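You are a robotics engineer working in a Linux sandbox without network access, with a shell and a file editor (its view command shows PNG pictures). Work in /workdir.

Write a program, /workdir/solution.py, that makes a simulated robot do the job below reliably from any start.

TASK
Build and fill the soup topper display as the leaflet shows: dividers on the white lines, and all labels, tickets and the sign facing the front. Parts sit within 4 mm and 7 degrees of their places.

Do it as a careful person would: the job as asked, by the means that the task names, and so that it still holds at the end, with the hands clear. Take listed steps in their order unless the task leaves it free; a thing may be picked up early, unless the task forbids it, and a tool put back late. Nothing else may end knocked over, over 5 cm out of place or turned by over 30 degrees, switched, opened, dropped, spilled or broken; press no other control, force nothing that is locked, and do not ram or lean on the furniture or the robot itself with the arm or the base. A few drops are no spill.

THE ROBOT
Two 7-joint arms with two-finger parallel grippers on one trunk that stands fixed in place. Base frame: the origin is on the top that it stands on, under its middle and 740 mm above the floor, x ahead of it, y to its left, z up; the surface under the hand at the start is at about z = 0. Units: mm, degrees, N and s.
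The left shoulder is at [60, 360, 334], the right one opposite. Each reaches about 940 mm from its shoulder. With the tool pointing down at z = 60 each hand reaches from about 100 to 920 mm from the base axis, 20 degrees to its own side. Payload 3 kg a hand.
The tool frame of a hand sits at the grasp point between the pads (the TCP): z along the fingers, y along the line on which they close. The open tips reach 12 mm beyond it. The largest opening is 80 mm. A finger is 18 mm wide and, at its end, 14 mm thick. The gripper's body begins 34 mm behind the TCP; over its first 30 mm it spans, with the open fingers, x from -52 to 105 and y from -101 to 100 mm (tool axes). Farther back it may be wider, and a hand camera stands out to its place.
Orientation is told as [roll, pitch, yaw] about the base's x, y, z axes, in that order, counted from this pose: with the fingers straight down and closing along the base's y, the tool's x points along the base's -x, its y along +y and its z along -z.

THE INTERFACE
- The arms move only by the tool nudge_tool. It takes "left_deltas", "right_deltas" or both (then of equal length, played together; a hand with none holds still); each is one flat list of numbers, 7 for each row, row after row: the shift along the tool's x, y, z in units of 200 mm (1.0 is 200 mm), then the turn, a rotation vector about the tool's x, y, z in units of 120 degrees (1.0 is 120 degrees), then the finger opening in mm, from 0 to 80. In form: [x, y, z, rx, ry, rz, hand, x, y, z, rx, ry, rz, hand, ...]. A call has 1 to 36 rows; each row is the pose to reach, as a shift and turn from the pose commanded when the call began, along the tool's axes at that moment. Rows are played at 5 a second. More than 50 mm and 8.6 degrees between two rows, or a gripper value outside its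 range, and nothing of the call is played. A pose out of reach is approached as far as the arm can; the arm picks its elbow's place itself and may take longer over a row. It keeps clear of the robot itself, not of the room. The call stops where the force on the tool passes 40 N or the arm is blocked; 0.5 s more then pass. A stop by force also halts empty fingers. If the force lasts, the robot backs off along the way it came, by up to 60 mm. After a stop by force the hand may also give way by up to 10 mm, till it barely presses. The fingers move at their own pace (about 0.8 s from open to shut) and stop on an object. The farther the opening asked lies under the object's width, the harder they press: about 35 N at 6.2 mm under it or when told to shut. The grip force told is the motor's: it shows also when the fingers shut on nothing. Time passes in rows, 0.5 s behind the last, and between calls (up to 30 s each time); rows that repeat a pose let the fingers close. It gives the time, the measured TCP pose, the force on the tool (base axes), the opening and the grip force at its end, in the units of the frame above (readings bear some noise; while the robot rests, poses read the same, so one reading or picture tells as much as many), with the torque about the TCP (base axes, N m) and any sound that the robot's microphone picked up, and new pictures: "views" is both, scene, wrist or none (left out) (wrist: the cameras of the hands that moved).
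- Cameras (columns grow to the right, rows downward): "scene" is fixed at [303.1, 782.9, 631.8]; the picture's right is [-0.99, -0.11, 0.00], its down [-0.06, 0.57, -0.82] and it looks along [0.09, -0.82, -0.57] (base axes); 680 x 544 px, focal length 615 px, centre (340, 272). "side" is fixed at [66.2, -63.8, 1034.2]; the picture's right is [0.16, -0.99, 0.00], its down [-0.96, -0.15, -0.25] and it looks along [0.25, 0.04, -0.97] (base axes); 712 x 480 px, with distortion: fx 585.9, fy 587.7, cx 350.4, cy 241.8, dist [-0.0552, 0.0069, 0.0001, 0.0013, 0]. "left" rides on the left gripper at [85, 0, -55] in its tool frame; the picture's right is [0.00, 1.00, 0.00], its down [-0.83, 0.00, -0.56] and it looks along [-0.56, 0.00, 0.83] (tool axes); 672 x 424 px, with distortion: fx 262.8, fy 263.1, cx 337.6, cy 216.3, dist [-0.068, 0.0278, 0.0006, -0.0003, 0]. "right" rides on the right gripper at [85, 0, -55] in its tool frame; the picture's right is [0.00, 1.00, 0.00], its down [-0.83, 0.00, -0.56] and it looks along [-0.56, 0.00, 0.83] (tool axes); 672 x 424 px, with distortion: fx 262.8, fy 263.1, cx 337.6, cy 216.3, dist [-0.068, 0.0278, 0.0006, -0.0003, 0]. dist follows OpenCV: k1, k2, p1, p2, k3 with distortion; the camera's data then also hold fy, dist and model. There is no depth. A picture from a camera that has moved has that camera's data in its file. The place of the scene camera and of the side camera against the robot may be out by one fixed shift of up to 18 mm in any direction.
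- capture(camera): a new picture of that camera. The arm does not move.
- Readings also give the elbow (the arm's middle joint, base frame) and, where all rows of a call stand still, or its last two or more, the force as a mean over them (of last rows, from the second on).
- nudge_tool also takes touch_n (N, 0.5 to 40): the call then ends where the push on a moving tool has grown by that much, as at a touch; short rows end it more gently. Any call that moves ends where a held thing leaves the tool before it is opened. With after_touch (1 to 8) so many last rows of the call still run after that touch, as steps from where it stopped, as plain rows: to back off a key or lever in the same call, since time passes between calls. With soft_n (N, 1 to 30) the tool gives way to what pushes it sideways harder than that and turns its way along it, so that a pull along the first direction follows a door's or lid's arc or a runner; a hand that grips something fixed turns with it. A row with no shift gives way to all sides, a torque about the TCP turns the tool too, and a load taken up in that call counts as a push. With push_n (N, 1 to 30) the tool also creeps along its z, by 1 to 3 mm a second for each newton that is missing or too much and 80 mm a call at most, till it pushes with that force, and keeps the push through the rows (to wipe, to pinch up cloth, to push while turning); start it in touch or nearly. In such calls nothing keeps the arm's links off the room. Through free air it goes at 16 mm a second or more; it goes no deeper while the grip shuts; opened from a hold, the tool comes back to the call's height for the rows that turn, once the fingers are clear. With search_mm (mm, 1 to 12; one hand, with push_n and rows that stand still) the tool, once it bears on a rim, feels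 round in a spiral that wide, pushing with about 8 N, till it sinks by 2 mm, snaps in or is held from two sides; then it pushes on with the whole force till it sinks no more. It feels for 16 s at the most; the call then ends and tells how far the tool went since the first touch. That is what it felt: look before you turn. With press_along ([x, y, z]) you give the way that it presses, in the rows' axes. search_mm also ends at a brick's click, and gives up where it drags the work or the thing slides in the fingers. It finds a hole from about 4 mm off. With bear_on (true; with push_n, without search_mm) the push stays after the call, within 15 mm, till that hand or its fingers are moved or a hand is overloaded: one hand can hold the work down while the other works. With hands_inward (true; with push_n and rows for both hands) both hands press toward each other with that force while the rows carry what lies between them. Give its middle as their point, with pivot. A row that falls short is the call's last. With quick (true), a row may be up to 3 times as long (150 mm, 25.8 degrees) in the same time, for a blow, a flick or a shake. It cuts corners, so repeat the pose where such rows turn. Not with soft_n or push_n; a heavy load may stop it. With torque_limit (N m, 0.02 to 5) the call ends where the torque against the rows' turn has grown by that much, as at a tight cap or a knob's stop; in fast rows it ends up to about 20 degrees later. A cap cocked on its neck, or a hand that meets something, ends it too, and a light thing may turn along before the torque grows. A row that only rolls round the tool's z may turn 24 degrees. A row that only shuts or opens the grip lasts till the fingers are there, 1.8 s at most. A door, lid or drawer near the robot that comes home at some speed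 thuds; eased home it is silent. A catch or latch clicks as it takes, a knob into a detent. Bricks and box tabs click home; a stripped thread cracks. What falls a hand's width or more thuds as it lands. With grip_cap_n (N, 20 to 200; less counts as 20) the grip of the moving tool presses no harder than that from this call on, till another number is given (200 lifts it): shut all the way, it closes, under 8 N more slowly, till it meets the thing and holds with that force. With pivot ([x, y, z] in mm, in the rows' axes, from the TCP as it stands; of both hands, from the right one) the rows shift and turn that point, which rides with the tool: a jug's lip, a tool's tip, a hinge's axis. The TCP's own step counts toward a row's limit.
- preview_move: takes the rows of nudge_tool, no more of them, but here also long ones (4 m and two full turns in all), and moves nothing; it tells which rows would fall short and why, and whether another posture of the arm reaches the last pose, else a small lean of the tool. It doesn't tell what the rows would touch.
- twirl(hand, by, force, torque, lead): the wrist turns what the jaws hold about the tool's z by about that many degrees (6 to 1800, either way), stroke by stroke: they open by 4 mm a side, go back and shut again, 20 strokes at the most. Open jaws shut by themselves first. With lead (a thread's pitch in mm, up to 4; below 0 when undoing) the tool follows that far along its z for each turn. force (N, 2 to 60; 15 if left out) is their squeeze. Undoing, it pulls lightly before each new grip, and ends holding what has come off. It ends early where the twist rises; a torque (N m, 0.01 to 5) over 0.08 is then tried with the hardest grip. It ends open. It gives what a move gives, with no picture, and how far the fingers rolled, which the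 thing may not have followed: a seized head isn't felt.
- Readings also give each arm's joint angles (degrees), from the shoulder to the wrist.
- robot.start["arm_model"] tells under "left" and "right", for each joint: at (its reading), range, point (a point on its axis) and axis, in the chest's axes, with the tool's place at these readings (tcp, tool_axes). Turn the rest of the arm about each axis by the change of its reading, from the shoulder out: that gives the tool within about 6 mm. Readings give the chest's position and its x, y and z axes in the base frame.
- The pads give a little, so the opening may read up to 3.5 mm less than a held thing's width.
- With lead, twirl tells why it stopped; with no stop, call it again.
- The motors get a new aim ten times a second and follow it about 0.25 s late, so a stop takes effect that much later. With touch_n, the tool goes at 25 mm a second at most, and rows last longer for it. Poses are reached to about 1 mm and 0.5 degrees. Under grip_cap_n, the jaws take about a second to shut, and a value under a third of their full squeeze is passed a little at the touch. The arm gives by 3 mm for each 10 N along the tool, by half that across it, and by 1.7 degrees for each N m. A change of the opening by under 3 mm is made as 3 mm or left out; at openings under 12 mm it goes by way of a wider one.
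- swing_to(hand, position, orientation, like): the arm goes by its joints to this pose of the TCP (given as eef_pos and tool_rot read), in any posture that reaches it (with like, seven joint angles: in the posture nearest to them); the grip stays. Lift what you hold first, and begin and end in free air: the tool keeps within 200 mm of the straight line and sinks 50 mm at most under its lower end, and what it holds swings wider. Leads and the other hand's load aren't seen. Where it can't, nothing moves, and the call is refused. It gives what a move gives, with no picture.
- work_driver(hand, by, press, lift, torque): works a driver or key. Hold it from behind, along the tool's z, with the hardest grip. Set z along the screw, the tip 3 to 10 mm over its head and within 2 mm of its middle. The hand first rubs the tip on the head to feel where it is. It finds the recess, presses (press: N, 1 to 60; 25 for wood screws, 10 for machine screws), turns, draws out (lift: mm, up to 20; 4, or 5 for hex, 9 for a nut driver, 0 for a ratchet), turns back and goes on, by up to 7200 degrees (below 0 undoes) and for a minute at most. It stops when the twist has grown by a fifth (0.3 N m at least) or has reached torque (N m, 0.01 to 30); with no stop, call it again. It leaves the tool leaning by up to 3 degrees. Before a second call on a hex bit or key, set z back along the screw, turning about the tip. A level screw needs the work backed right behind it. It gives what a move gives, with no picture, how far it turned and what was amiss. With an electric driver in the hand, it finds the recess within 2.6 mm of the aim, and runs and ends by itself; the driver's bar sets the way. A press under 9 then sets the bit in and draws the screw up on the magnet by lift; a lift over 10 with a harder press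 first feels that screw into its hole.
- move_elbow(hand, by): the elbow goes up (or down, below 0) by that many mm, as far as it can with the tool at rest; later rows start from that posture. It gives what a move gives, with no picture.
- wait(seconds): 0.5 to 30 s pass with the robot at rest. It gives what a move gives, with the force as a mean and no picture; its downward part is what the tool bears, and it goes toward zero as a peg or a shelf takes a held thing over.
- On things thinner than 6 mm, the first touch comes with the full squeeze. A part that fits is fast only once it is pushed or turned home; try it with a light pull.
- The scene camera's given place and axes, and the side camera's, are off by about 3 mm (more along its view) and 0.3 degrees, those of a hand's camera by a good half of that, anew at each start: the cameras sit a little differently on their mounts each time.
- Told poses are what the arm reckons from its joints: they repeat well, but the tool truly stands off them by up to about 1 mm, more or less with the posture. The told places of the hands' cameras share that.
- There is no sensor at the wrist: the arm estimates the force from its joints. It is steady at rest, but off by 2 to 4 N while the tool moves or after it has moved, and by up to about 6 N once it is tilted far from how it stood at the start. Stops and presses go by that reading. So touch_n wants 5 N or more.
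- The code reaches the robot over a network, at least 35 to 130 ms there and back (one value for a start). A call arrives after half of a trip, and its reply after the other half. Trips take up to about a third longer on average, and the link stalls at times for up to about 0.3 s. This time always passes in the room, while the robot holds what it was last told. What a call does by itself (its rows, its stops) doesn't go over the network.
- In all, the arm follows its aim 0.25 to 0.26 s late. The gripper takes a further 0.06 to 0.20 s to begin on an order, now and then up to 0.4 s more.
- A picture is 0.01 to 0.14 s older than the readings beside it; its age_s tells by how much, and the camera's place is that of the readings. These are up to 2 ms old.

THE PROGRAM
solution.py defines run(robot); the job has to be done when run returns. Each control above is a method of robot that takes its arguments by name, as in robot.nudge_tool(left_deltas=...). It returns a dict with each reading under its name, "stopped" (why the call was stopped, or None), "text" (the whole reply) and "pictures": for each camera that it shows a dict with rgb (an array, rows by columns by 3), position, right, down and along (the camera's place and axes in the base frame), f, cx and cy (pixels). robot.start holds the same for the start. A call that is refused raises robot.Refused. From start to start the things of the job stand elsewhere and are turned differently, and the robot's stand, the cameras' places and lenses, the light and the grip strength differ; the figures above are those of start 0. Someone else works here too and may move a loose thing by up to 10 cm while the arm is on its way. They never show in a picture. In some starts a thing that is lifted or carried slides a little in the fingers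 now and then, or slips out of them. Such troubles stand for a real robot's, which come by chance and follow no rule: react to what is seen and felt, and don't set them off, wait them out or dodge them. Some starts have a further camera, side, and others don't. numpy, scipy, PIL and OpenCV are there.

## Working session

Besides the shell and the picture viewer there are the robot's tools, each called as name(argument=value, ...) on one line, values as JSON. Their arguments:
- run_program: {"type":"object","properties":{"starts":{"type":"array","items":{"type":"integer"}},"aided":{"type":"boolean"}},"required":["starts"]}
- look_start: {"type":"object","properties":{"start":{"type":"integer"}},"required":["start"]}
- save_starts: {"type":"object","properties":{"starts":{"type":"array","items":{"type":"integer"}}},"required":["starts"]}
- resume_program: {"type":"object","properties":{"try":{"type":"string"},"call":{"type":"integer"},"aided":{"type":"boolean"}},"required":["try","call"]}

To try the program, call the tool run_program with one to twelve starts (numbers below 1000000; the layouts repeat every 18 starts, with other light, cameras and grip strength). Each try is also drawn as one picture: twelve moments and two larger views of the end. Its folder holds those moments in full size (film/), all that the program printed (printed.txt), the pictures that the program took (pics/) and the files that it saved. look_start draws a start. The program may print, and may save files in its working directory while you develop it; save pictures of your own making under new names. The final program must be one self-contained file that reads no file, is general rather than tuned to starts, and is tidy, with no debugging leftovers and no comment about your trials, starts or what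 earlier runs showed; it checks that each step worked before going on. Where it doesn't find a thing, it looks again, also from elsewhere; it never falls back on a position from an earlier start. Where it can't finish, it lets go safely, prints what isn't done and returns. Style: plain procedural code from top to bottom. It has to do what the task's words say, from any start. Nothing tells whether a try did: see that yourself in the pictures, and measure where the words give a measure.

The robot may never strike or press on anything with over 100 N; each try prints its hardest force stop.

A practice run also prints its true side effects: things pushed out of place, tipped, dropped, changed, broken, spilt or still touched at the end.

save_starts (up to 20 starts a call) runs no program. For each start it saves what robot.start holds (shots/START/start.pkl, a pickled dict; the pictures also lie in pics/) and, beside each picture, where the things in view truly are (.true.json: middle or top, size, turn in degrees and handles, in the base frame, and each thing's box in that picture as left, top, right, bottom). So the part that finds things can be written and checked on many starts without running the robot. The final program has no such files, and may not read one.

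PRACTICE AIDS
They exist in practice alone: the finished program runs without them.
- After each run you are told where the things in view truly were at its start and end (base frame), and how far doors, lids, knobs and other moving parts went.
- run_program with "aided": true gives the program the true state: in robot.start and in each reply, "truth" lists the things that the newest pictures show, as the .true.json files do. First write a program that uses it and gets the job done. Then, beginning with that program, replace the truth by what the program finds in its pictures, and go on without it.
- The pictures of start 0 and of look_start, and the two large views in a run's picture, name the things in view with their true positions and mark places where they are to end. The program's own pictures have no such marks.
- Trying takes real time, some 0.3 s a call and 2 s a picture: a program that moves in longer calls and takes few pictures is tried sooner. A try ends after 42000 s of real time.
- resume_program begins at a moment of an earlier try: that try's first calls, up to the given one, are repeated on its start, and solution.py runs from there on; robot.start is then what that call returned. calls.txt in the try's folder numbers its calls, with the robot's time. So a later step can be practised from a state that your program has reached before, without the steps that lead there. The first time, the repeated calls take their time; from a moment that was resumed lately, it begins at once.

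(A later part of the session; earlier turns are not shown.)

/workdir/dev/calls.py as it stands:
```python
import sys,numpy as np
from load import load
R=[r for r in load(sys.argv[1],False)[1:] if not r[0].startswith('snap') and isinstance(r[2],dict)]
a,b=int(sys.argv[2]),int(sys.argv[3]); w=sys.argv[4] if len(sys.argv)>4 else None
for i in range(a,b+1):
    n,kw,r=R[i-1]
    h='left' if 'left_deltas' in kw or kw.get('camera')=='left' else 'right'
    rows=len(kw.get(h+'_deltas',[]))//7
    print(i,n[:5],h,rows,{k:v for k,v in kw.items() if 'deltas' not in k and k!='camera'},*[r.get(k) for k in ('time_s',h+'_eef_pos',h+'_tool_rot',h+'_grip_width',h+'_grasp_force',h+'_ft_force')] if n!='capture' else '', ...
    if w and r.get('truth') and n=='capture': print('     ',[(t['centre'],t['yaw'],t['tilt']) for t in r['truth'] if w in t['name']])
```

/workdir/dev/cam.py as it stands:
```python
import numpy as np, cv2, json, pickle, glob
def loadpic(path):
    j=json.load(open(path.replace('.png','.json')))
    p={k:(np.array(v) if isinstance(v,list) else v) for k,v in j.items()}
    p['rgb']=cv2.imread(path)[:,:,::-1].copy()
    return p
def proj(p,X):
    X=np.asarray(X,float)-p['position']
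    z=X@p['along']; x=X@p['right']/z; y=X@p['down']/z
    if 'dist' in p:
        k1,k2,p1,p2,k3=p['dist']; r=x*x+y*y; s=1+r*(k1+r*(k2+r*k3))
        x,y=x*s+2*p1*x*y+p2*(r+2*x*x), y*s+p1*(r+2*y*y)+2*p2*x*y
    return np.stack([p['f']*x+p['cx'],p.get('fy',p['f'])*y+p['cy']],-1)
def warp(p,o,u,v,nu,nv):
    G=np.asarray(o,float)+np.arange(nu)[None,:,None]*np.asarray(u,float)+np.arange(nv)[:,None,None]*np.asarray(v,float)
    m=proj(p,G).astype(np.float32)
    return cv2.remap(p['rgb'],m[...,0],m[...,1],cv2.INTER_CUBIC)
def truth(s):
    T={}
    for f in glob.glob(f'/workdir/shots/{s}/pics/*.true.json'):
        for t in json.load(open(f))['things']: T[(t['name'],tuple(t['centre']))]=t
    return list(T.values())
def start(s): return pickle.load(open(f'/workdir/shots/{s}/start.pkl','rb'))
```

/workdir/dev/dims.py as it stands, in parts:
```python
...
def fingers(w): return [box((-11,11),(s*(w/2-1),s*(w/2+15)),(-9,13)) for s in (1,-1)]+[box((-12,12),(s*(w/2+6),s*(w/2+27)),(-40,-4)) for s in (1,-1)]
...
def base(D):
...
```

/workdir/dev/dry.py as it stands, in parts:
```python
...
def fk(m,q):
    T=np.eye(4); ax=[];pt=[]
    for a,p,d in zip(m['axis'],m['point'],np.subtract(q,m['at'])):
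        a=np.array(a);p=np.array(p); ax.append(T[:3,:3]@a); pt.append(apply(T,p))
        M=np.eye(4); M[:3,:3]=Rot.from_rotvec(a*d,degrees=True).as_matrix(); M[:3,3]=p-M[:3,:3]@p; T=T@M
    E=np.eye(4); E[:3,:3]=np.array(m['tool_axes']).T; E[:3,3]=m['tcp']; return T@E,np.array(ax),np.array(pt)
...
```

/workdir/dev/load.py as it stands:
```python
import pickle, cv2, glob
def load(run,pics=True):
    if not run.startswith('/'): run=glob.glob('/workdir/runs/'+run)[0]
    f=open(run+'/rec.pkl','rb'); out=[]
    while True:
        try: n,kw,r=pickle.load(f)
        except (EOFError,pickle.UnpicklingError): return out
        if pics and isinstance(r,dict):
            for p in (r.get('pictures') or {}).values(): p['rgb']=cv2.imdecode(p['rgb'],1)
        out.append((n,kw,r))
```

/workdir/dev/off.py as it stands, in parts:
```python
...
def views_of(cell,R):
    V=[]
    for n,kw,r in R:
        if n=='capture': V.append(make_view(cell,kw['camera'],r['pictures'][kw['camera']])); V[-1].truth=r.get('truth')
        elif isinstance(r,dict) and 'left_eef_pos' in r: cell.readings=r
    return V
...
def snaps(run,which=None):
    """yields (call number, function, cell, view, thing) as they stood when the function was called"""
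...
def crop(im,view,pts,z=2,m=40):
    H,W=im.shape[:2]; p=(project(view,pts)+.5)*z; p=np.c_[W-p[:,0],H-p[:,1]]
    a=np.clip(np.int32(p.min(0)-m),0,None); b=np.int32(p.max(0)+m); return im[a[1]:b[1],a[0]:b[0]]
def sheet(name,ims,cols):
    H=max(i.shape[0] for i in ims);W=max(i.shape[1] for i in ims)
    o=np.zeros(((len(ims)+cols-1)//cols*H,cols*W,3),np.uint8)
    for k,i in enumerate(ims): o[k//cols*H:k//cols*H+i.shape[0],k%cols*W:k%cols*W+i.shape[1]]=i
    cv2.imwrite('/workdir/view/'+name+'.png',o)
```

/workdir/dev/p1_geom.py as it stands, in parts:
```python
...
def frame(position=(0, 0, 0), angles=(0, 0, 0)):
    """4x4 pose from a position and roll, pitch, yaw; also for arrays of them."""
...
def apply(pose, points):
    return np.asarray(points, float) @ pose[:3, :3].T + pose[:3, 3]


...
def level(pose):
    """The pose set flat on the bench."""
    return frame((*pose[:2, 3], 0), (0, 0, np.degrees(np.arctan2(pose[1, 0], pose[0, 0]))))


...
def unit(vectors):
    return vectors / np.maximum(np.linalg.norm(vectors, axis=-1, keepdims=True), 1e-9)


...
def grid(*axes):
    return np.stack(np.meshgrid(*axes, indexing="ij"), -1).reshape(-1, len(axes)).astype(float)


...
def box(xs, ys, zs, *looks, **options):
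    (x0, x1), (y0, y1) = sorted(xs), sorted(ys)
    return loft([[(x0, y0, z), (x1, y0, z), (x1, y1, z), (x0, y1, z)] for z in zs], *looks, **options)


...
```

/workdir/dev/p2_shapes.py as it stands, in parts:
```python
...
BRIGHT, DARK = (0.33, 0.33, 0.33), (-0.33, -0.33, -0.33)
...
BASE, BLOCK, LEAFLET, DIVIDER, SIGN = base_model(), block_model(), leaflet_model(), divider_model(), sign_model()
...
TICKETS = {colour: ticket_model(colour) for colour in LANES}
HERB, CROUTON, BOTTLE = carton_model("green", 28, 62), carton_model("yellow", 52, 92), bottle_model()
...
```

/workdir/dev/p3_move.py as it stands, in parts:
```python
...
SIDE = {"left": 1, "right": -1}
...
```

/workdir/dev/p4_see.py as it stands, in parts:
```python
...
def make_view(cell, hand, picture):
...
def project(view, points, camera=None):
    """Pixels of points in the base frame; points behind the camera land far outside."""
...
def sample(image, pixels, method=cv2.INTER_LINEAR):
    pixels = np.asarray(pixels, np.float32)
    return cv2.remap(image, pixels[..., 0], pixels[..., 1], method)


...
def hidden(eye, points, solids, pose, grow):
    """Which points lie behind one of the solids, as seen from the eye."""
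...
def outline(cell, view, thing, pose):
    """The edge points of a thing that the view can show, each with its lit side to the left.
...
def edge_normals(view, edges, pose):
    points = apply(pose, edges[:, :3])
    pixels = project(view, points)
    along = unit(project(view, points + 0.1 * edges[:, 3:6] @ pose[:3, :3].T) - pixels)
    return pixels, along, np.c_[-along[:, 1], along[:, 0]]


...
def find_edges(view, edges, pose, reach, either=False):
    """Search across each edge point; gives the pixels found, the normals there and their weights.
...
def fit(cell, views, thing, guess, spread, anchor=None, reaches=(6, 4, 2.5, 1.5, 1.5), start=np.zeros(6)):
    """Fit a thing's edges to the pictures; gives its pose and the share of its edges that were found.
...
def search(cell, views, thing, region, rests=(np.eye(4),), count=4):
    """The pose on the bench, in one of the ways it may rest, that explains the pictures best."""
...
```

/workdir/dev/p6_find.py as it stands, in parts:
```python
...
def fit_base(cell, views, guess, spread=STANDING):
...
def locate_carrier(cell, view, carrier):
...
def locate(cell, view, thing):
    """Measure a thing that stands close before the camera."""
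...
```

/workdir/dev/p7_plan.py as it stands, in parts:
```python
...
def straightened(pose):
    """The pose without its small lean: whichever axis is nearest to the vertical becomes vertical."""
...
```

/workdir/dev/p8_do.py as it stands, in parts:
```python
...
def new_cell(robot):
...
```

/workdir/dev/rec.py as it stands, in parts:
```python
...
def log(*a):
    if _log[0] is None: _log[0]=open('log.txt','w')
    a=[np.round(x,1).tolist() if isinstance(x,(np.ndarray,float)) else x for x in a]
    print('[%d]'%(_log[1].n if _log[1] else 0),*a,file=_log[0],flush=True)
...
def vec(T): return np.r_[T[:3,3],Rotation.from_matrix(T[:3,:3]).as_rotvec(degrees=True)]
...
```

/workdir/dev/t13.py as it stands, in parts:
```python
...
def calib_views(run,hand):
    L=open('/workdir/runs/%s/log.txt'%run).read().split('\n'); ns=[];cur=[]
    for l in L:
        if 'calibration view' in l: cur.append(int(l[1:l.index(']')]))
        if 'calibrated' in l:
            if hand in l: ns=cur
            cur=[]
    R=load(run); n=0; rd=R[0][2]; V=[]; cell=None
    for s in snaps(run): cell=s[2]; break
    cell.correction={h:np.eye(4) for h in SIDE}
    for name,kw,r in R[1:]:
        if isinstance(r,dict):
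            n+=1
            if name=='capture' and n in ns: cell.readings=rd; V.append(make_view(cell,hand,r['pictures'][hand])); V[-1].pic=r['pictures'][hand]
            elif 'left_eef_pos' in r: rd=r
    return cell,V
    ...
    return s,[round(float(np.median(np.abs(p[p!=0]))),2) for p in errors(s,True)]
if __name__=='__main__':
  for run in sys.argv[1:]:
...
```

```bash
cd /workdir/dev && cat > t15.py <<'EOF'
# overlay the pose as taken (no fit) on in-hand pictures:  RUN:call ...
from off import *
ims=[]
for a in sys.argv[1:]:
  run,c=a.split(':')
  for n,f,cell,v,t in snaps(run):
    if n!=int(c): continue
    z=6; im=cv2.resize(np.clip((v.rgb*v.gain)[...,::-1]*110,0,255).astype(np.uint8),None,fx=z,fy=z,interpolation=cv2.INTER_CUBIC)
    pose=v.tool@t.taken if f=='locate_load' else t.on.pose@t.place
    if f=='locate': locate_carrier(cell,v,t.on); pose=t.on.pose@t.place
    for th,p,col in ((t,pose,(255,0,255)),(cell.base,cell.base.pose,(255,255,0))):
        e=outline(cell,v,th,p)
        for q in project(v,apply(p,e[:,:3])): cv2.circle(im,tuple(np.int32(((q+.5)*z-.5)*16)),26,col,-1,cv2.LINE_AA,4)
    ims.append(crop(im[::-1,::-1].copy(),v,apply(pose,t.kind.cloud),z,170)[:950,:480]); break
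sheet('a',ims,len(ims))
EOF
rm -f ../view/a.png; python3 t15.py 012_start16:148 012_start12:121 012_start8:127 012_start12:114
```

```text
(no output)
```

View /workdir/view/a.png

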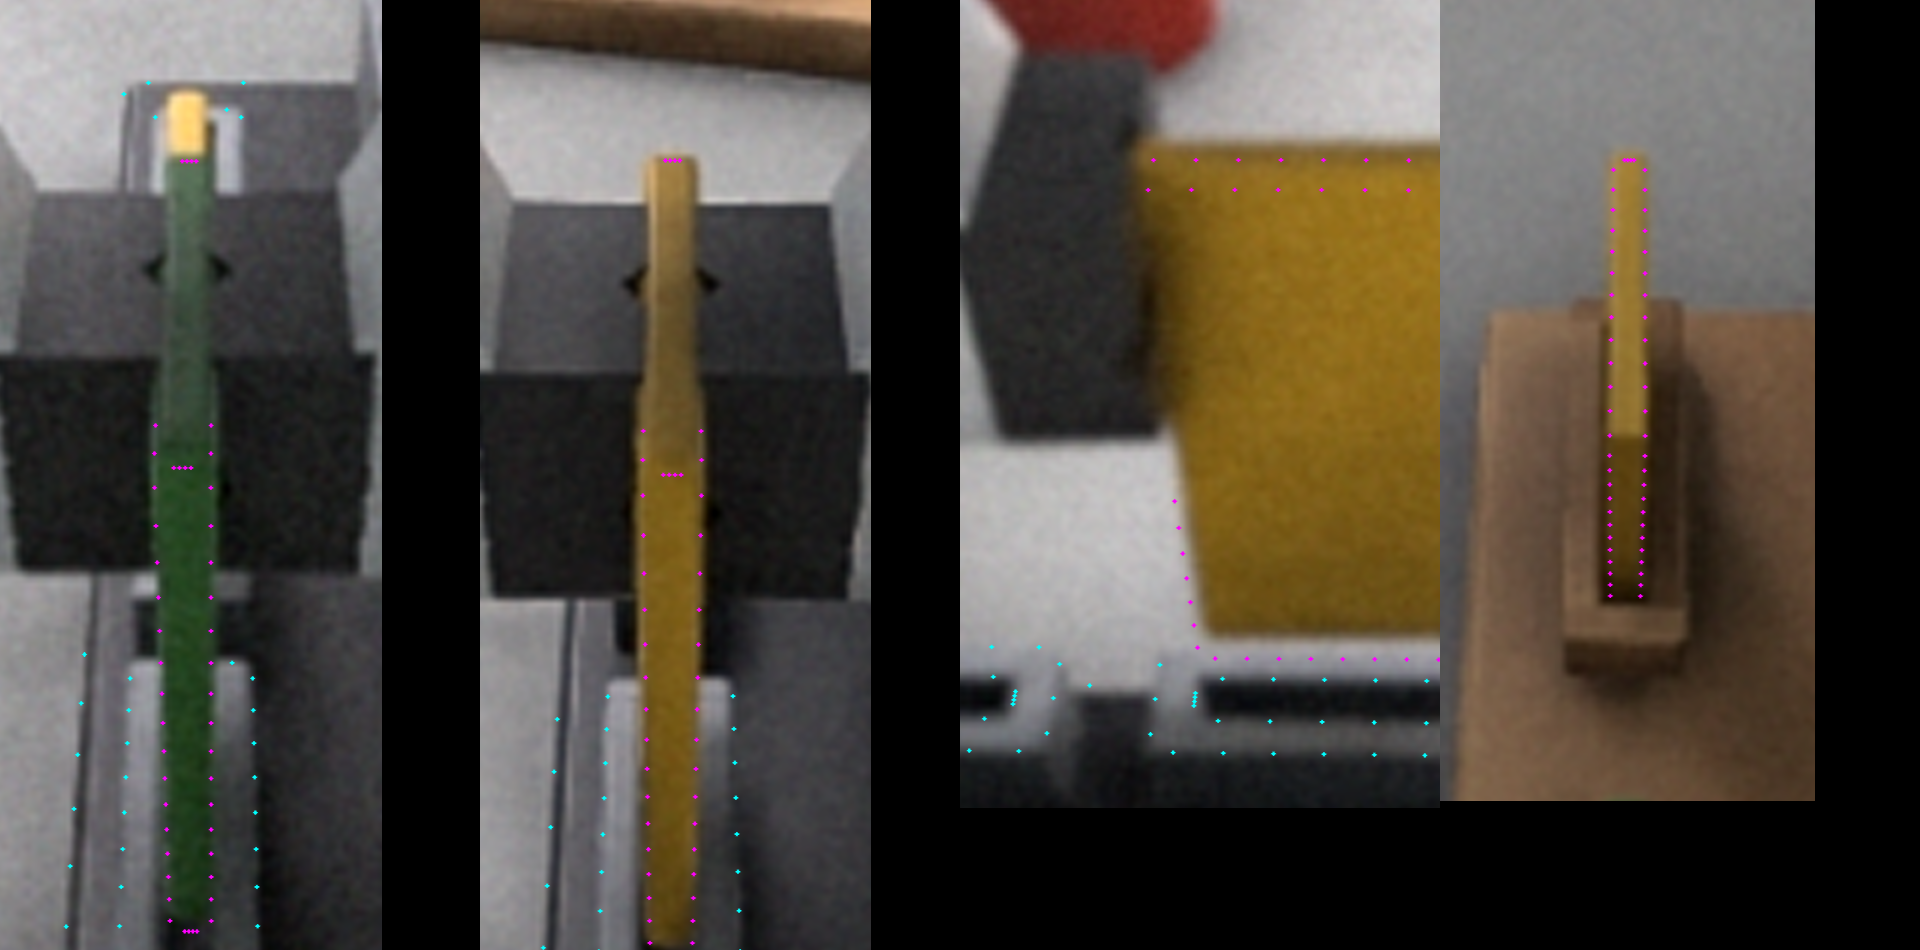

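```bash
cd /workdir/dev && cat > t16.py <<'EOF'
from off import *
R=load('012_start7'); cell=new_cell(SimpleNamespace(start=R[0][2])); ims=[]; n=0
for nm,kw,r in R[1:]:
    if nm.startswith('snap'): cell.correction=kw['correction']; break
for nm,kw,r in R[1:]:
    if nm.startswith('snap') or not isinstance(r,dict): continue
    n+=1
    if nm!='capture':
        if 'left_eef_pos' in r: cell.readings=r
        continue
    if n not in (9,30): continue
    v=make_view(cell,kw['camera'],r['pictures'][kw['camera']]); w=cell.readings[v.hand+'_grip_width']; print(n,v.hand,w)
    z=7; im=cv2.resize(np.clip(((v.rgb*v.gain)[...,::-1]/2)**.6*255,0,255).astype(np.uint8),None,fx=z,fy=z,interpolation=cv2.INTER_CUBIC)
    P=np.vstack([box((-9,9),(s*w/2,s*(w/2+14)),(-8,12)).corners for s in (1,-1)])
    for q in project(v,apply(v.tool,P)): cv2.circle(im,tuple(np.int32(((q+.5)*z-.5)*16)),36,(255,0,255),-1,cv2.LINE_AA,4)
    ims.append(crop(im[::-1,::-1].copy(),v,apply(v.tool,P[:8] if w>50 else P),z,150))
sheet('a',ims,2)
EOF
rm -f ../view/a.png; python3 t16.py
```

```text
9 right 80.1
30 right 16.5
```

View /workdir/view/a.png

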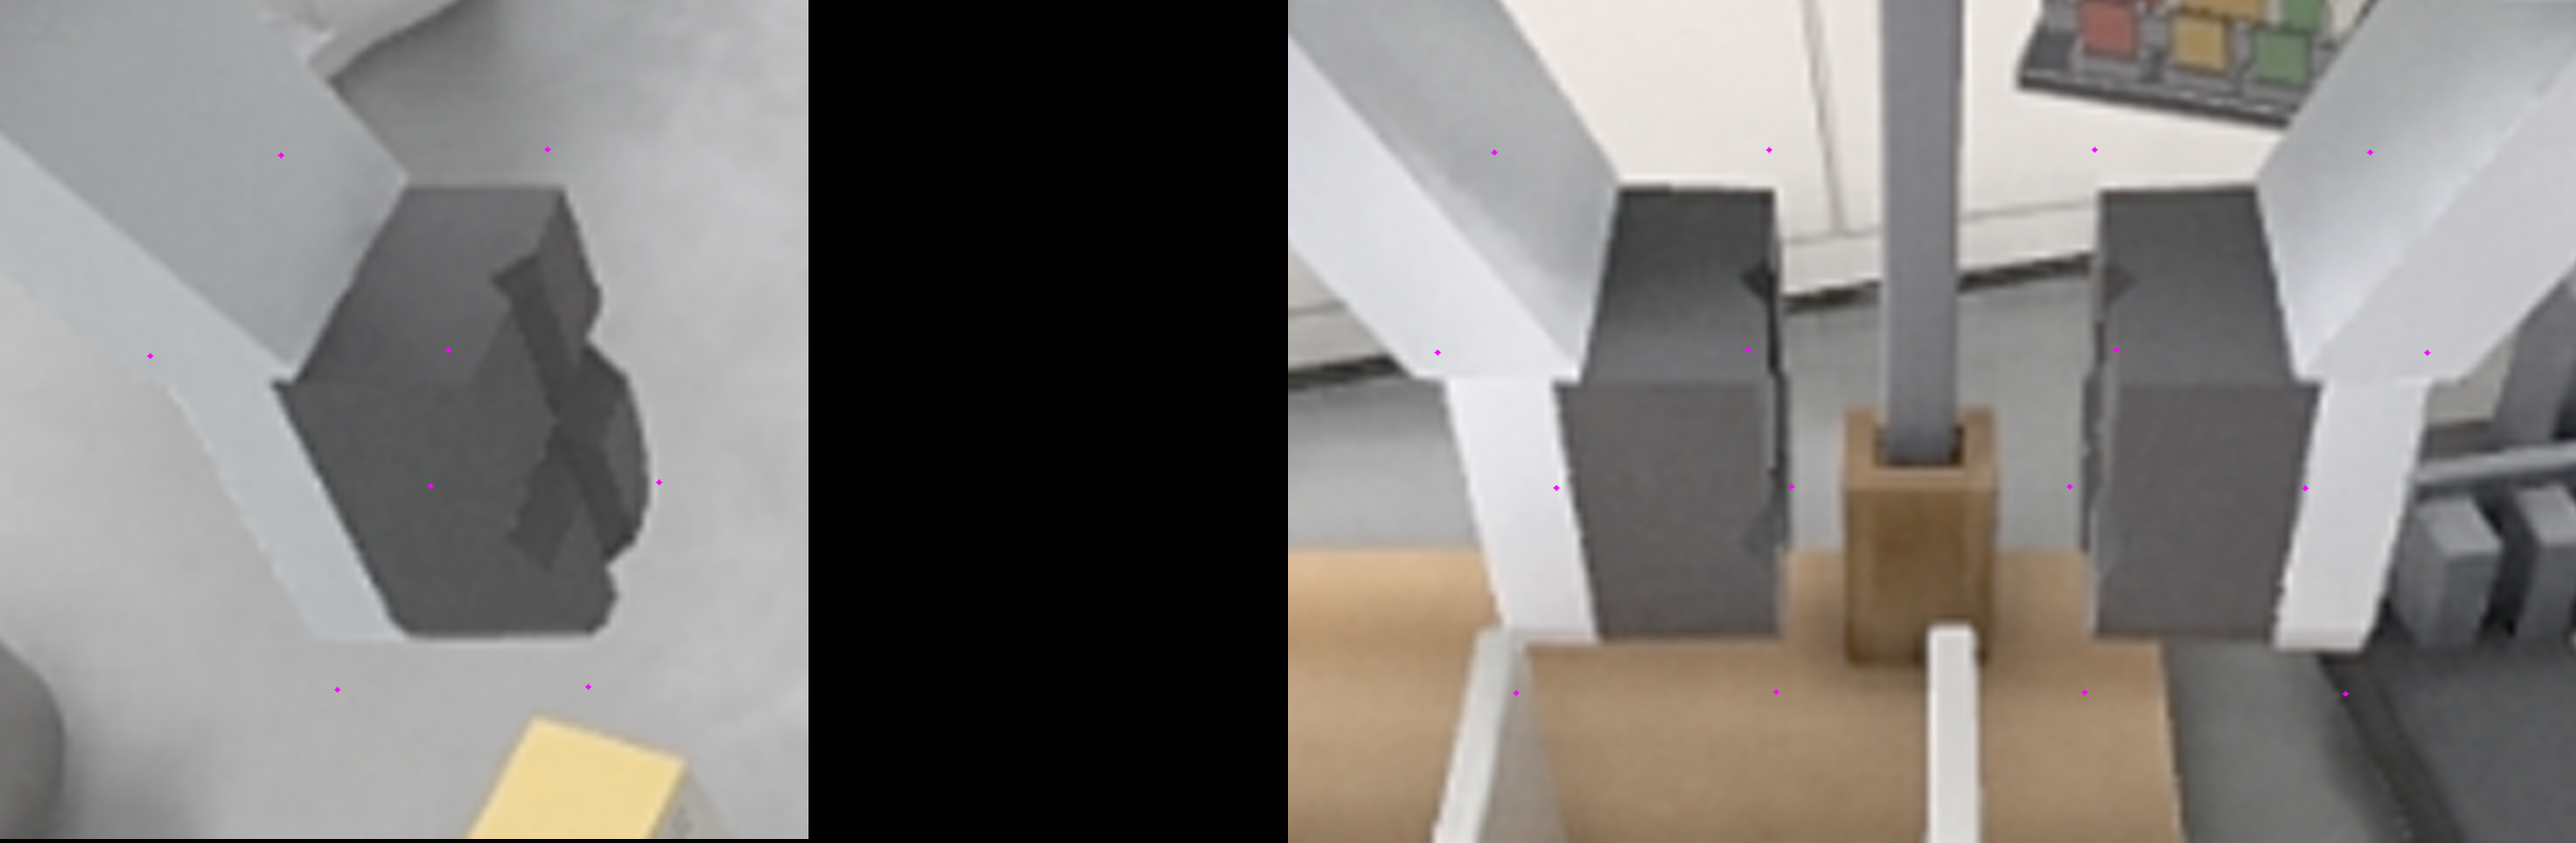

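```bash
cd /workdir/dev && cat > t17.py <<'EOF'
from off import *
import cam
def pad_edges(w,g):
    a,z0,zt,t1,t2,a2=g; rows=[]
    for s in (1,-1):
        y=lambda t:s*(w/2+t)
        for k,(p,q) in enumerate((((a,y(2),zt),(a,y(t1-1.5),zt)),((a,y(t1),zt-1.5),(a,y(t1),z0+1.5)),((a-2,y(t2),z0),(-a+2,y(t2),z0)),((-a2,y(t2-1),z0),(-a2,y(2),z0)))):
            p,q=np.array(p),np.array(q)
            for u in np.linspace(0,1,6): rows.append([*(p+(q-p)*u),*(unit(q-p)*-s*SG),0,0,0,0,0,0,1,0,*DARK,k])
    return np.array(rows)
SG=-1
def cal(views,w,g,rot=True):
    E=pad_edges(w,g); x=np.zeros(7)
    for reach in (14,6,2.5,2):
        obs=[]
        for v in views: v.camera=v.told@frame(x[:3],x[3:6]); obs.append((v,*find_edges(v,E,v.tool,reach)))
        f=lambda x:np.concatenate([(((project(v,apply(v.tool,E[:,:3]),v.told@frame(x[:3],x[3:6]))-p)*n).sum(1)+x[6])*wt for v,p,n,wt in obs]+[x*[.1,.1,.1,3,3,3,1]])
        r=least_squares(f,x,loss='cauchy',f_scale=reach/6); x=r.x
    res=r.fun[:-7].reshape(-1,len(E)); return x,[np.median(res[:,E[:,17]==k]) for k in range(4)],np.mean([o[3] for o in obs]),np.median(abs(res))
if __name__=='__main__':
  V=[]
  for k in range(18):
    s=cam.start(k); cell=new_cell(SimpleNamespace(start=s))
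    for h in SIDE: V.append((make_view(cell,h,s['pictures'][h]),s[h+'_grip_width']))
  g=np.array([8.6,-6,8.5,9.5,8.2,8.6])
  for it in range(3):
    X=[cal([v],w,g) for v,w in V]; C=np.array([x[0] for x in X]); r=np.array([x[1] for x in X])
    print(g.round(2),'mean',np.median(C,0).round(2),'sd',C.std(0).round(2),'res',np.median(r,0).round(2),np.mean([x[2] for x in X]).round(2),np.mean([x[3] for x in X]).round(2))
    # refit dims to the mean measured edges with the mean correction taken out
    m=np.r_[C.mean(0)[:3],0,0,0]; v=V[0][0]; E=pad_edges(80,g); v.camera=v.told@frame(m[:3]); p,_,n=edge_normals(v,E,v.tool); tgt=p-n*(np.median(r,0)[E[:,17].astype(int)]-C.mean(0)[6])[:,None]
    g0=g.copy(); g=least_squares(lambda g:np.r_[((project(v,apply(v.tool,pad_edges(80,g)[:,:3]),v.told)-tgt)*n).sum(1),(g-g0)*.3,(g[0]-g[5])*10,(g[0]-8.6)*5],g).x
EOF
python3 t17.py
```

```text
[ 8.6 -6.   8.5  9.5  8.2  8.6] mean [ 1.03  2.07  4.11  0.   -0.   -0.01 -0.  ] sd [3.15 2.08 4.78 0.   0.01 1.01 0.78] res [0. 0. 0. 0.] 0.22 0.0
[ 8.6  -5.73  9.7  11.48  9.78  8.6 ] mean [ 0.73  0.94  2.06 -0.   -0.   -0.01 -0.  ] sd [2.42 1.97 4.36 0.   0.01 0.76 0.97] res [0. 0. 0. 0.] 0.22 0.0
[ 8.6  -5.79 10.27 12.71 10.72  8.6 ] mean [ 1.06 -0.16  0.92  0.    0.    0.   -0.01] sd [3.14 2.33 5.48 0.   0.01 0.47 0.81] res [0. 0. 0. 0.] 0.2 0.0
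```

```bash
cd /workdir/dev && sed -i 's/^SG=-1/SG=1/' t17.py && python3 t17.py
```

```text
[ 8.6 -6.   8.5  9.5  8.2  8.6] mean [ 0.82 -0.54 -1.49 -0.01  0.   -0.06  0.88] sd [0.98 1.3  2.27 0.   0.03 0.15 0.27] res [-0.12  0.38 -0.36  0.09] 0.98 0.21
[ 8.6  -5.79  9.12  9.    7.88  8.6 ] mean [ 0.76 -0.23  0.09  0.01  0.   -0.06  0.05] sd [0.89 1.3  2.26 0.01 0.12 0.16 0.15] res [-0.03  0.04 -0.03  0.01] 0.98 0.09
[ 8.6  -5.75  9.18  9.    7.9   8.6 ] mean [ 0.74 -0.25  0.13  0.01 -0.   -0.05  0.02] sd [0.89 1.3  2.26 0.01 0.12 0.16 0.15] res [-0. -0.  0. -0.] 0.98 0.09
```

```bash
cd /workdir/dev && cat > t18.py <<'EOF'
from t17 import *
g=np.array([8.6,-5.75,9.18,9.0,7.9,8.6])
D=[]
for run in ['012_start%d'%k for k in (0,7,8,9,12,16)]+['011_start8','011_start16','010_start9']:
    R=load(run); s=R[0][2]; cell=new_cell(SimpleNamespace(start=s)); corr=[kw['correction'] for n,kw,r in R if n.startswith('snap')][-1]
    V=views_of(cell,[r for r in R[1:16]])
    for h in SIDE:
        cell.readings=s; x=cal([make_view(cell,h,s['pictures'][h])],s[h+'_grip_width'],g)[0]; x2=cal([v for v in V if v.hand==h][:3],80,g)[0]
        b=vec(corr[h])
        if not b.any(): continue
        tcp=lambda x:apply(np.linalg.inv(cell.mount[h]@frame(x[:3],x[3:6])),(0,0,20))
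        d=cell.mount[h][:3,:3]@(tcp(b)-tcp(x2)); D.append(d)
        print(run[-7:],h[0],'pad',x[:3].round(1),x2[:6].round(2),'base',b.round(2),'diff(tool)',d.round(1))
print(np.mean(D,0),np.std(D,0))
EOF
python3 t18.py
```

```text
_start0 r pad [ 0.9 -1.7 -4.2] [ 0.63 -1.72 -4.24  0.02  0.08  0.04] base [ 0.69 -1.66 -5.91  0.2   0.03 -0.04] diff(tool) [-1.1 -0.   1.1]
_start7 l pad [ 0.9  1.2 -0. ] [ 0.96  1.2  -0.01 -0.01 -0.   -0.29] base [ 1.28  0.81 -1.34 -0.12 -0.11 -0.2 ] diff(tool) [-0.9 -0.1  1.1]
_start7 r pad [ 0.6 -0.5  0.8] [ 2.03 -0.53  0.7   0.    0.06 -0.17] base [ 1.5  -0.62 -0.67  0.05  0.2  -0.18] diff(tool) [-0.9  0.2  1. ]
_start8 l pad [1.5 2.3 4.1] [1.61 2.32 4.02 0.02 0.02 0.27] base [ 1.31  2.69  2.42  0.1  -0.02  0.19] diff(tool) [-0.7  0.3  1.4]
_start8 r pad [1.4 1.5 1. ] [1.35 1.53 0.87 0.03 0.04 0.01] base [ 0.97  1.61 -0.62  0.    0.05 -0.17] diff(tool) [-0.7  0.3  1.3]
_start9 l pad [-0.2  1.7 -0.8] [-0.12  1.66 -1.02  0.03 -0.03 -0.07] base [-0.05  1.91 -2.53  0.18 -0.06 -0.17] diff(tool) [-0.8 -0.   1.2]
_start9 r pad [1.2 1.1 1.2] [ 1.17  1.11  1.09  0.03  0.02 -0.02] base [ 1.38  1.11 -0.83  0.05 -0.02 -0.02] diff(tool) [-1.1 -0.1  1.6]
start12 l pad [-0.3 -0.8 -2.3] [-0.28 -0.92 -2.62 -0.01 -0.03 -0.28] base [-0.17 -0.8  -3.77  0.04  0.02 -0.3 ] diff(tool) [-0.6 -0.2  0.9]
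start12 r pad [ 0.9 -0.1  1.3] [ 0.81 -0.1   1.2   0.03  0.01 -0.21] base [ 1.14  0.13 -0.26  0.18 -0.07 -0.18] diff(tool) [-0.8 -0.2  1.1]
start16 l pad [ 1.3 -1.2 -0.3] [ 1.35 -1.17 -0.34  0.04 -0.05 -0.1 ] base [ 0.84 -0.59 -1.55  0.33  0.03 -0.24] diff(tool) [-0.6  0.3  0.9]
start16 r pad [-0.7 -2.2 -2.4] [-0.67 -2.22 -2.55  0.03  0.01 -0.02] base [-0.76 -0.94 -3.5   0.42  0.05  0.05] diff(tool) [0.  0.1 0.9]
_start8 r pad [1.4 1.5 1. ] [1.35 1.53 0.88 0.03 0.04 0.01] base [ 0.95  1.65 -0.6  -0.    0.07 -0.28] diff(tool) [-0.7  0.2  1.3]
start16 l pad [ 1.3 -1.2 -0.3] [ 1.35 -1.18 -0.34  0.04 -0.05 -0.1 ] base [ 1.06 -0.66 -1.65  0.3  -0.04 -0.11] diff(tool) [-0.7  0.3  1. ]
start16 r pad [-0.7 -2.2 -2.4] [-0.64 -2.22 -2.54  0.03  0.   -0.02] base [-0.94 -1.61 -3.71  0.27  0.07  0.05] diff(tool) [-0.5  0.2  0.9]
_start9 r pad [1.2 1.1 1.2] [ 1.17  1.12  1.07  0.04  0.02 -0.02] base [ 1.31  1.24 -0.79  0.04  0.   -0.13] diff(tool) [-1.  -0.1  1.6]
[-0.74227549  0.07250521  1.15948427] [0.26997955 0.184827   0.22589612]
```

```bash
cd /workdir/dev && cat > t19.py <<'EOF'
from t17 import *
g=np.array([8.6,-5.75,9.18,9.0,7.9,8.6]); out={}
for run in ['012_start%d'%k for k in (7,8,9,12,16)]:
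    R=load(run); s=R[0][2]; c0=new_cell(SimpleNamespace(start=s)); V=views_of(c0,R[1:16])
    pad={h:cal([v for v in V if v.hand==h][:3],80,g)[0] for h in SIDE}; last={}
    for n,f,cell,v,t in snaps(run):
        if t.kind is BOTTLE or t.kind is SIGN: continue
        k=[o is t for o in cell.things].index(True); C={'base':cell.correction[v.hand],'pad':frame(pad[v.hand][:3],pad[v.hand][3:6])}
        nm=t.name.split()[-1][:6]+('e' if t.grip and t.grip.width==32 else '')
        if f=='locate':
            P={}; old=t.pose
            for key,c in C.items():
                v.camera=v.told@c
                try: locate(cell,v,t)
                except Setback: break
                P[key]=straightened(t.pose)
                if t.on is not None and 'ticket' in t.name: out.setdefault(('seat',t.on.name,key),[]).append((v.tool[:3,0]@(t.pose-t.on.pose@t.place)[:3,3]))
            last[k]=P
        elif len(last.get(k,()))==2:
            P=last.pop(k)
            for key,c in C.items():
                v.camera=v.told@c; tk=t.taken@np.linalg.inv(P['base'])@P[key]; tk[1,3]=t.taken[1,3]
                pose,sup=fit(cell,[v],t,v.tool@tk,(3,.7,.05,.2,.05,.2),v.tool,(5,3,2,1.5))
                out.setdefault(('held',nm,key),[]).append((np.linalg.inv(v.tool)@pose-tk)[0,3]); out.setdefault(('sup',nm,key),[]).append(sup)
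                p,sup=fit_base(cell,[v],level(cell.base.pose),(10,10,5,.1,.1,5)); out.setdefault(('basez','',key),[]).append(p[2,3])
for k in sorted(out): print(k,len(out[k]),'%.2f +- %.2f'%(np.median(out[k]),np.std(out[k])))
EOF
python3 t19.py
```

```text
('basez', '', 'base') 54 0.06 +- 0.43
('basez', '', 'pad') 54 -1.02 +- 0.38
('held', 'carton', 'base') 20 -0.92 +- 0.60
('held', 'carton', 'pad') 20 0.08 +- 0.75
('held', 'divide', 'base') 20 0.37 +- 0.59
('held', 'divide', 'pad') 20 0.33 +- 0.39
('held', 'ticket', 'base') 12 -0.92 +- 0.99
('held', 'ticket', 'pad') 12 -0.81 +- 0.42
('held', 'tickete', 'base') 2 -1.70 +- 0.23
('held', 'tickete', 'pad') 2 -0.31 +- 0.34
('seat', 'base', 'base') 13 0.19 +- 0.32
('seat', 'base', 'pad') 13 0.29 +- 0.38
('seat', 'block', 'base') 14 -0.20 +- 0.46
('seat', 'block', 'pad') 14 0.30 +- 0.40
('sup', 'carton', 'base') 20 0.68 +- 0.11
('sup', 'carton', 'pad') 20 0.57 +- 0.13
('sup', 'divide', 'base') 20 0.84 +- 0.07
('sup', 'divide', 'pad') 20 0.79 +- 0.08
('sup', 'ticket', 'base') 12 0.83 +- 0.07
('sup', 'ticket', 'pad') 12 0.74 +- 0.02
('sup', 'tickete', 'base') 2 0.76 +- 0.03
('sup', 'tickete', 'pad') 2 0.71 +- 0.03
```

```bash
cd /workdir/dev && cat > t20.py <<'EOF'
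from t17 import *
import re
g=np.array([8.6,-5.75,9.18,9.0,7.9,8.6]); A=[]
for run in ['012_start%d'%k for k in (0,7,8,9,12,16)]:
    R=load(run); s=R[0][2]; cell=new_cell(SimpleNamespace(start=s)); V=[]; n=0
    for nm,kw,r in R[1:]:
        if nm.startswith('snap') or not isinstance(r,dict): continue
        n+=1
        if nm=='capture':
            if n<130: V.append((n,make_view(cell,kw['camera'],r['pictures'][kw['camera']])))
        elif 'left_eef_pos' in r: cell.readings=r
    L=open('/workdir/runs/%s/log.txt'%run).read().split('\n'); ns=[]
    for l in L:
        if 'calibration view' in l: ns.append(int(l[1:l.index(']')]))
        if 'calibrated' in l:
            h=l.split()[2]; bp=eval(re.findall(r'\[[^\]]*\]',l)[2]); vs=[v for n,v in V if n in ns]; ns=[]
            if len(vs)<5: continue
            pad=cal([v for n,v in V if v.hand==h][:3],80,g)[0]; x=np.r_[pad[:6],0,0,-1,0,0,0,0,0,np.zeros(3*len(vs))]; B=frame((*bp[:2],0))
            for reach in (2.5,1.5):
                sh=[]
                for v in vs:
                    v.camera=v.told@frame(x[:3],x[3:6]); p=B@frame(x[6:9],x[9:12]); e=outline(cell,v,cell.base,p); sh.append((v,e[:,:3],*find_edges(v,e,p,reach)))
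                def f(x):
                    c,p=frame(x[:3],x[3:6]),B@frame(x[6:9],x[9:12])
                    return np.concatenate([(((project(v,apply(p,P*(1+x[12]/100))+o,v.told@c)-q)*n).sum(1)+x[13])*w for (v,P,q,n,w),o in zip(sh,x[14:].reshape(-1,3))]+[x*([.05]*3+[1]*3+[.01,.01,.01,5,5,.1,.01,.1]+[8]*(3*len(vs)))])
                x=least_squares(f,x,loss='soft_l1',f_scale=.5,max_nfev=20).x
            A.append(np.r_[x[:6]-pad[:6],x[8],x[12:14]]); print(run[-7:],h[0],A[-1].round(2))
print(np.mean(A,0).round(2),np.std(A,0).round(2))
EOF
python3 t20.py; python3 -c "
from cam import truth
print({t['name']:t['size'] for t in truth(0)})"
```

```text
_start0 r [ 0.02 -0.24 -0.98  0.17 -0.05 -0.05 -0.45 -0.1  -0.1 ]
_start7 r [-0.52 -0.33 -0.35  0.04  0.15 -0.03 -0.25 -0.3  -0.09]
_start7 l [ 0.2  -0.64 -0.46 -0.1  -0.06 -0.   -0.8  -0.07  0.06]
_start8 r [-0.11 -0.17 -0.59 -0.07 -0.06 -0.07  0.17 -0.43  0.14]
_start8 l [-0.31 -0.42  0.63  0.03 -0.04 -0.09 -0.93 -0.54 -0.02]
_start9 r [ 0.26 -0.58 -0.21  0.   -0.06  0.06 -0.81 -0.38 -0.02]
_start9 l [ 0.05 -0.14 -0.61  0.11 -0.02 -0.13 -0.46 -0.19 -0.05]
start12 r [ 0.39  0.07 -1.18  0.13 -0.09  0.03 -0.18 -0.03 -0.08]
start12 l [ 0.01 -1.18  0.16 -0.12  0.07 -0.03 -0.84 -0.32  0.11]
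start16 r [ 0.14 -0.26 -1.2   0.08 -0.01  0.01 -0.26  0.04 -0.04]
start16 l [-0.43  0.28 -0.99  0.24  0.05 -0.09 -0.32  0.05 -0.09]
[-0.03 -0.33 -0.53  0.05 -0.01 -0.04 -0.47 -0.21 -0.02] [0.28 0.37 0.54 0.11 0.07 0.06 0.33 0.19 0.08]
{'lane divider': [4.0, 104.0, 38.0], 'header sign': [170.0, 6.0, 146.0], 'herb salt carton': [28.0, 40.0, 62.0], 'green price ticket': [32.0, 3.0, 40.0], 'crouton carton': [52.0, 40.0, 92.0], 'yellow price ticket': [32.0, 3.0, 40.0], 'chili oil bottle': [40.0, 40.0, 106.0], 'red price ticket': [32.0, 3.0, 40.0], 'leaflet': [420.0, 193.0, 265.0], 'parts block': [180.0, 230.0, 36.0]}
```

```bash
cd /workdir && python3 - <<'EOF'
import re,glob,numpy as np
D={}
for f in glob.glob('runs/012_*/log.txt'):
    k=None
    for l in open(f):
        if 'held' in l and 'stop' not in l: k=l.split()[3] if 'ticket' in l else l.split()[2]
        m=re.search(r'lowered: short (\S+) lateral (\[.*?\]) (\[.*?\])',l)
        if m: D.setdefault((k,float(m[1])<3),[]).append([float(m[1]),*eval(m[2]),*eval(m[3])])
for k in sorted(D):
    a=np.array(D[k]); print(k,len(a),'mean',a.mean(0).round(1),'sd',a.std(0).round(2),'maxlat',abs(a[:,1:3]).max(0))
EOF
cd dev; python3 calls.py 012_start16 146 160 | cut -c1-190
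```

```text
('chili', True) 8 mean [-0.   0.   0.2  0.1 -1.   1.8] sd [0.17 0.23 0.32 1.59 1.14 1.55] maxlat [0.4 0.8]
('crouton', True) 12 mean [-0.1  0.2  0.   0.2 -0.3  0.8] sd [0.87 0.34 0.27 1.39 1.02 1.61] maxlat [0.7 0.6]
('divider', False) 1 mean [12.7  0.   0.  -1.2 -0.4 -0.1] sd [0. 0. 0. 0. 0. 0.] maxlat [0. 0.]
('divider', True) 21 mean [ 0.1 -0.   0.  -0.  -0.4  2. ] sd [0.37 0.36 0.25 1.4  1.42 1.65] maxlat [1.  0.5]
('herb', False) 20 mean [12.5  0.1  0.2  2.  -0.8  0.7] sd [0.4  0.44 0.4  0.81 0.9  0.92] maxlat [1. 1.]
('herb', True) 7 mean [-0.   0.1  0.2 -0.3 -0.2  1.5] sd [0.69 0.43 0.34 1.31 1.38 1.22] maxlat [1.1 0.7]
('sign', True) 1 mean [ 0.7  0.5 -0.4 -1.7  1.8  4. ] sd [0. 0. 0. 0. 0. 0.] maxlat [0.5 0.4]
('ticket', False) 37 mean [ 9.5  0.   0.3  0.7 -0.7  0.5] sd [1.78 0.37 0.44 1.55 0.68 0.67] maxlat [0.8 1.2]
('ticket', True) 12 mean [-0.1  0.1  0.6  0.3  0.8  1.7] sd [0.19 0.23 0.47 1.82 1.86 1.84] maxlat [0.5 2. ]
146 nudge right 16 {} 261.5 [337.6, -95.6, 76.3] [0.5, 0.0, 90.1] 2.5 44.2 [4.0, 0.2, -1.0] 
147 nudge right 2 {} 262.6 [339.7, -94.8, 65.0] [0.0, 0.2, 90.1] 2.5 44.2 [2.0, 0.0, -1.2] 
148 captu right 0 {} 
149 nudge right 3 {} 264.1 [339.1, -96.8, 66.0] [0.0, 0.2, 90.1] 2.5 44.2 [2.0, -0.4, 0.3] 
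150 captu right 0 {} 
151 nudge right 4 {} 265.8 [339.5, -93.1, 65.0] [-0.6, 9.9, 90.0] 2.5 44.0 [3.6, -0.3, -1.4] 
152 captu right 0 {} 
153 nudge right 2 {} 267.1 [338.6, -92.6, 63.0] [-0.1, 9.6, 90.0] 2.5 44.1 [3.7, -0.2, -1.0] 
154 nudge right 13 {'touch_n': 7} 269.5 [339.3, -91.6, 54.7] [-0.1, 9.6, 90.0] 2.5 43.9 [3.4, -1.0, 1.1] stopped in row 8 (right hand): the force on the tool changed by as muc
155 nudge right 5 {} 271.1 [338.8, -93.5, 65.2] [-0.1, 9.6, 90.0] 2.5 44.4 [2.9, -2.2, -0.3] 
156 captu right 0 {} 
157 nudge right 3 {} 272.6 [339.1, -89.5, 63.3] [-0.6, 12.8, 90.0] 2.5 44.2 [2.2, -2.1, -1.7] 
158 captu right 0 {} 
159 nudge right 2 {} 274.0 [338.8, -90.5, 61.4] [-0.3, 13.2, 90.0] 2.5 44.1 [2.3, -1.7, -1.0] 
160 nudge right 13 {'touch_n': 7} 276.2 [339.0, -90.6, 53.9] [0.1, 12.9, 90.1] 2.5 44.3 [3.6, -0.5, -0.4] stopped in row 8 (right hand): the force on the tool changed by as muc
```

```bash
cd /workdir/dev && cat > t21.py <<'EOF'
from dry import *
for run in ('012_start7','012_start9','012_start12'):
    R=load(run,False); m=R[0][2]['arm_model']['right']; Q=[r['right_joint angles'] for n,kw,r in R if n=='nudge_tool' and 'right_deltas' in kw and 'grip_cap_n' in kw]
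    print(run,[int(q[2]) for q in Q]); out=[]
    for q in Q:
        q=np.array(q); G=fk(m,q)[0]; p=q.copy(); p[0]+=p[2]; p[2]=0
        for it in range(20):
            T,ax,pt=fk(m,p); e=np.r_[G[:3,3]-T[:3,3],200*Rot.from_matrix(G[:3,:3]@T[:3,:3].T).as_rotvec()]; J=np.c_[np.cross(ax,T[:3,3]-pt),200*ax].T; J[:,2]=0; p+=np.degrees(np.clip(np.linalg.pinv(J)@e,-.2,.2))
        out.append('%d/%d'%(np.linalg.norm(fk(m,(p+q)/2)[0][:3,3]-G[:3,3]),np.linalg.norm(fk(m,p)[2][3]-fk(m,q)[2][3])))
    print('  wander/elbow shift',*out)
EOF
python3 t21.py; cat > t22.py <<'EOF'
from t17 import *
g=np.array([8.6,-5.75,9.18,9.0,7.9,8.6]); R=load('012_start7'); s=R[0][2]; cell=new_cell(SimpleNamespace(start=s))
print(cal([make_view(cell,'right',s['pictures']['right'])],s['right_grip_width'],g))
for v in views_of(cell,R[1:40]):
    if v.hand=='right': w=2*abs(v.fingers[0].corners[:,1]).min(); x=cal([v],w,g); print(w,x[0].round(2),round(x[3],2))
EOF
python3 t22.py
```

```text
012_start7 [-1, 0, 0, 7, 21, 21, 21, 5, 18, 25, 19, 67, 51, 42, 35, 127]
  wander/elbow shift 0/3 0/0 0/0 0/18 0/5 8/59 8/69 0/14 0/14 0/11 0/2 2/11 6/48 23/103 2/24 345/424
012_start9 [1, 2, 2, 3, 1, -6, -27, -11, -11, -43, -24, -50]
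  wander/elbow shift 0/2 0/7 0/6 0/9 0/3 0/9 7/61 0/21 0/22 3/29 0/3 7/79
012_start12 [-4, 3, 2, 8, 7, 9, -1, 3, -10, -21, -12, -33, 11]
  wander/elbow shift 0/14 0/9 0/6 1/18 1/23 1/28 0/2 0/6 0/10 6/54 1/24 0/9 2/27
(array([ 0.57807067, -0.52587489,  0.79567759,  0.00961118,  0.66754226,
       -0.53635878, -0.16017928]), [np.float64(0.049762822544533514), np.float64(-0.10655077537119287), np.float64(0.06369730738241089), np.float64(-0.02910464175889807)], np.float64(0.9973673935690733), np.float64(0.10626645163218942))
80.1 [ 2.18 -0.59  0.55 -0.   -0.   -0.12  0.17] 0.09
80.1 [ 2.13 -0.56  0.6   0.02  0.02 -0.13  0.15] 0.09
80.1 [ 0.7  -0.55  0.76  0.    0.61 -0.49 -0.14] 0.09
80.1 [ 2.16 -0.56  0.64  0.   -0.   -0.15  0.1 ] 0.1
80.1 [ 2.1  -0.54  0.71  0.    0.02 -0.17 -0.  ] 0.05
80.1 [ 2.22 -0.53  0.63  0.01 -0.03 -0.14  0.11] 0.07
80.1 [ 2.21 -0.58  0.6  -0.   -0.02 -0.11  0.13] 0.09
80.1 [ 2.21 -0.56  0.59  0.01 -0.02 -0.13  0.13] 0.08
80.1 [ 2.14 -0.6   0.55 -0.01  0.01 -0.14  0.17] 0.1
16.5 [ 2.1  -0.04  1.99 -0.   -0.01 -0.16 -0.44] 0.14
4.0 [ 2.55 -0.26  3.18  0.01  0.02  0.8   0.01] 0.15
```

```bash
cd /workdir/dev && cat > t23.py <<'EOF'
# row contrast profiles of x faces (true poses)
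from off import *
NM={'herb':HERB,'crouton':CROUTON,'sign':SIGN,'red':TICKETS['red'],'green':TICKETS['green'],'yellow':TICKETS['yellow'],'divider':DIVIDER,'chili':BOTTLE}
out={}
for run in sys.argv[1:]:
  R=load(run); cell=new_cell(SimpleNamespace(start=R[0][2]))
  for nm,kw,r in R[1:]:
    if nm.startswith('snap'): cell.correction=kw['correction']; continue
    if not isinstance(r,dict): continue
    if nm!='capture':
        if 'left_eef_pos' in r: cell.readings=r
        continue
    view=make_view(cell,kw['camera'],r['pictures'][kw['camera']]); TT=[]
    for t in r.get('truth') or []:
        w=[k for k in NM if k in t['name'].split()]
        if w and t['tilt']<2: TT.append((w[0],NM[w[0]],frame(t['centre'],(0,0,t['yaw']+90))@frame(-NM[w[0]].middle)))
    for w,kind,pose in TT:
        if kind in (DIVIDER,BOTTLE): continue
        b=kind.bounds[0]
        for side in (0,1):
            P=apply(pose,grid([b[side]],np.linspace(b[4],b[5],21)[1::2],np.linspace(b[2],b[3],24)[3:-3])[:,[0,2,1]]); rr=view.camera[:3,3]-P.mean(0); c=(2*side-1)*pose[:3,0]@unit(rr); d=np.linalg.norm(rr)
            if c<.4 or not 120<d<330: continue
            px=project(view,P)
            if px.min()<0 or px[...,0].max()>671 or px[...,1].max()>400: continue
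            hid=hidden(view.camera[:3,3],P,view.fingers,view.tool,1)
            for _,k2,p2 in TT:
                if p2 is not pose: hid|=hidden(view.camera[:3,3],P,k2.solids,p2,2)
            L=sample((view.rgb*view.gain).sum(-1),px.reshape(10,-1,2)); con=L.std(1)/L.mean(1); con[hid.reshape(10,-1).any(1)]=np.nan
            out.setdefault((w,'fb'[side]),[]).append(con)
import warnings; warnings.simplefilter('ignore')
for k in sorted(out): print(k,len(out[k]),np.int32(100*np.nanmedian(out[k],0)),np.int32(100*np.nanpercentile(out[k],80,axis=0)))
EOF
python3 t23.py 012_start7 012_start9 012_start12 012_start8 012_start16 012_start0
```

```text
('crouton', 'b') 6 [ 2 19 25  1  4  5 10  5  3  1] [ 3 24 32  2  7  7 11 10  6  2]
('crouton', 'f') 20 [ 6  3 45 13  8 18 17 25  3  7] [ 7  5 51 15 11 23 20 34 11  8]
('green', 'b') 7 [17 29 20  8  4  4  5  4  4  4] [32 35 23  9  6  5  6  5  4  7]
('green', 'f') 3 [ 3  2  4  8 37 41  4 27 12 24] [ 4  3  5  8 43 48  4 30 14 25]
('herb', 'b') 11 [ 4 14 21  2  3  4  5  3  3  2] [ 6 19 23  3  4  5  7  6  4  5]
('herb', 'f') 44 [ 6  6 35 26 17 27 30 30  9  8] [16 12 48 30 33 34 39 34 21 14]
('red', 'b') 71 [ 4 30  7  4  3  3  4  4  3  3] [ 5 35  8  5  5  4  6  5  5  4]
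('red', 'f') 2 [ 2  2  4  3 42 60  4 35  7 37] [ 2  2  4  3 42 60  4 35  7 37]
('yellow', 'b') 58 [ 8 20 20  5  3  4  3  3  3  3] [12 21 24  6  4  4  4  4  4  4]
('yellow', 'f') 10 [ 2  2  3  8 38 44  1 13 12  2] [ 4  2  4 14 39 50  2 15 15  4]
```

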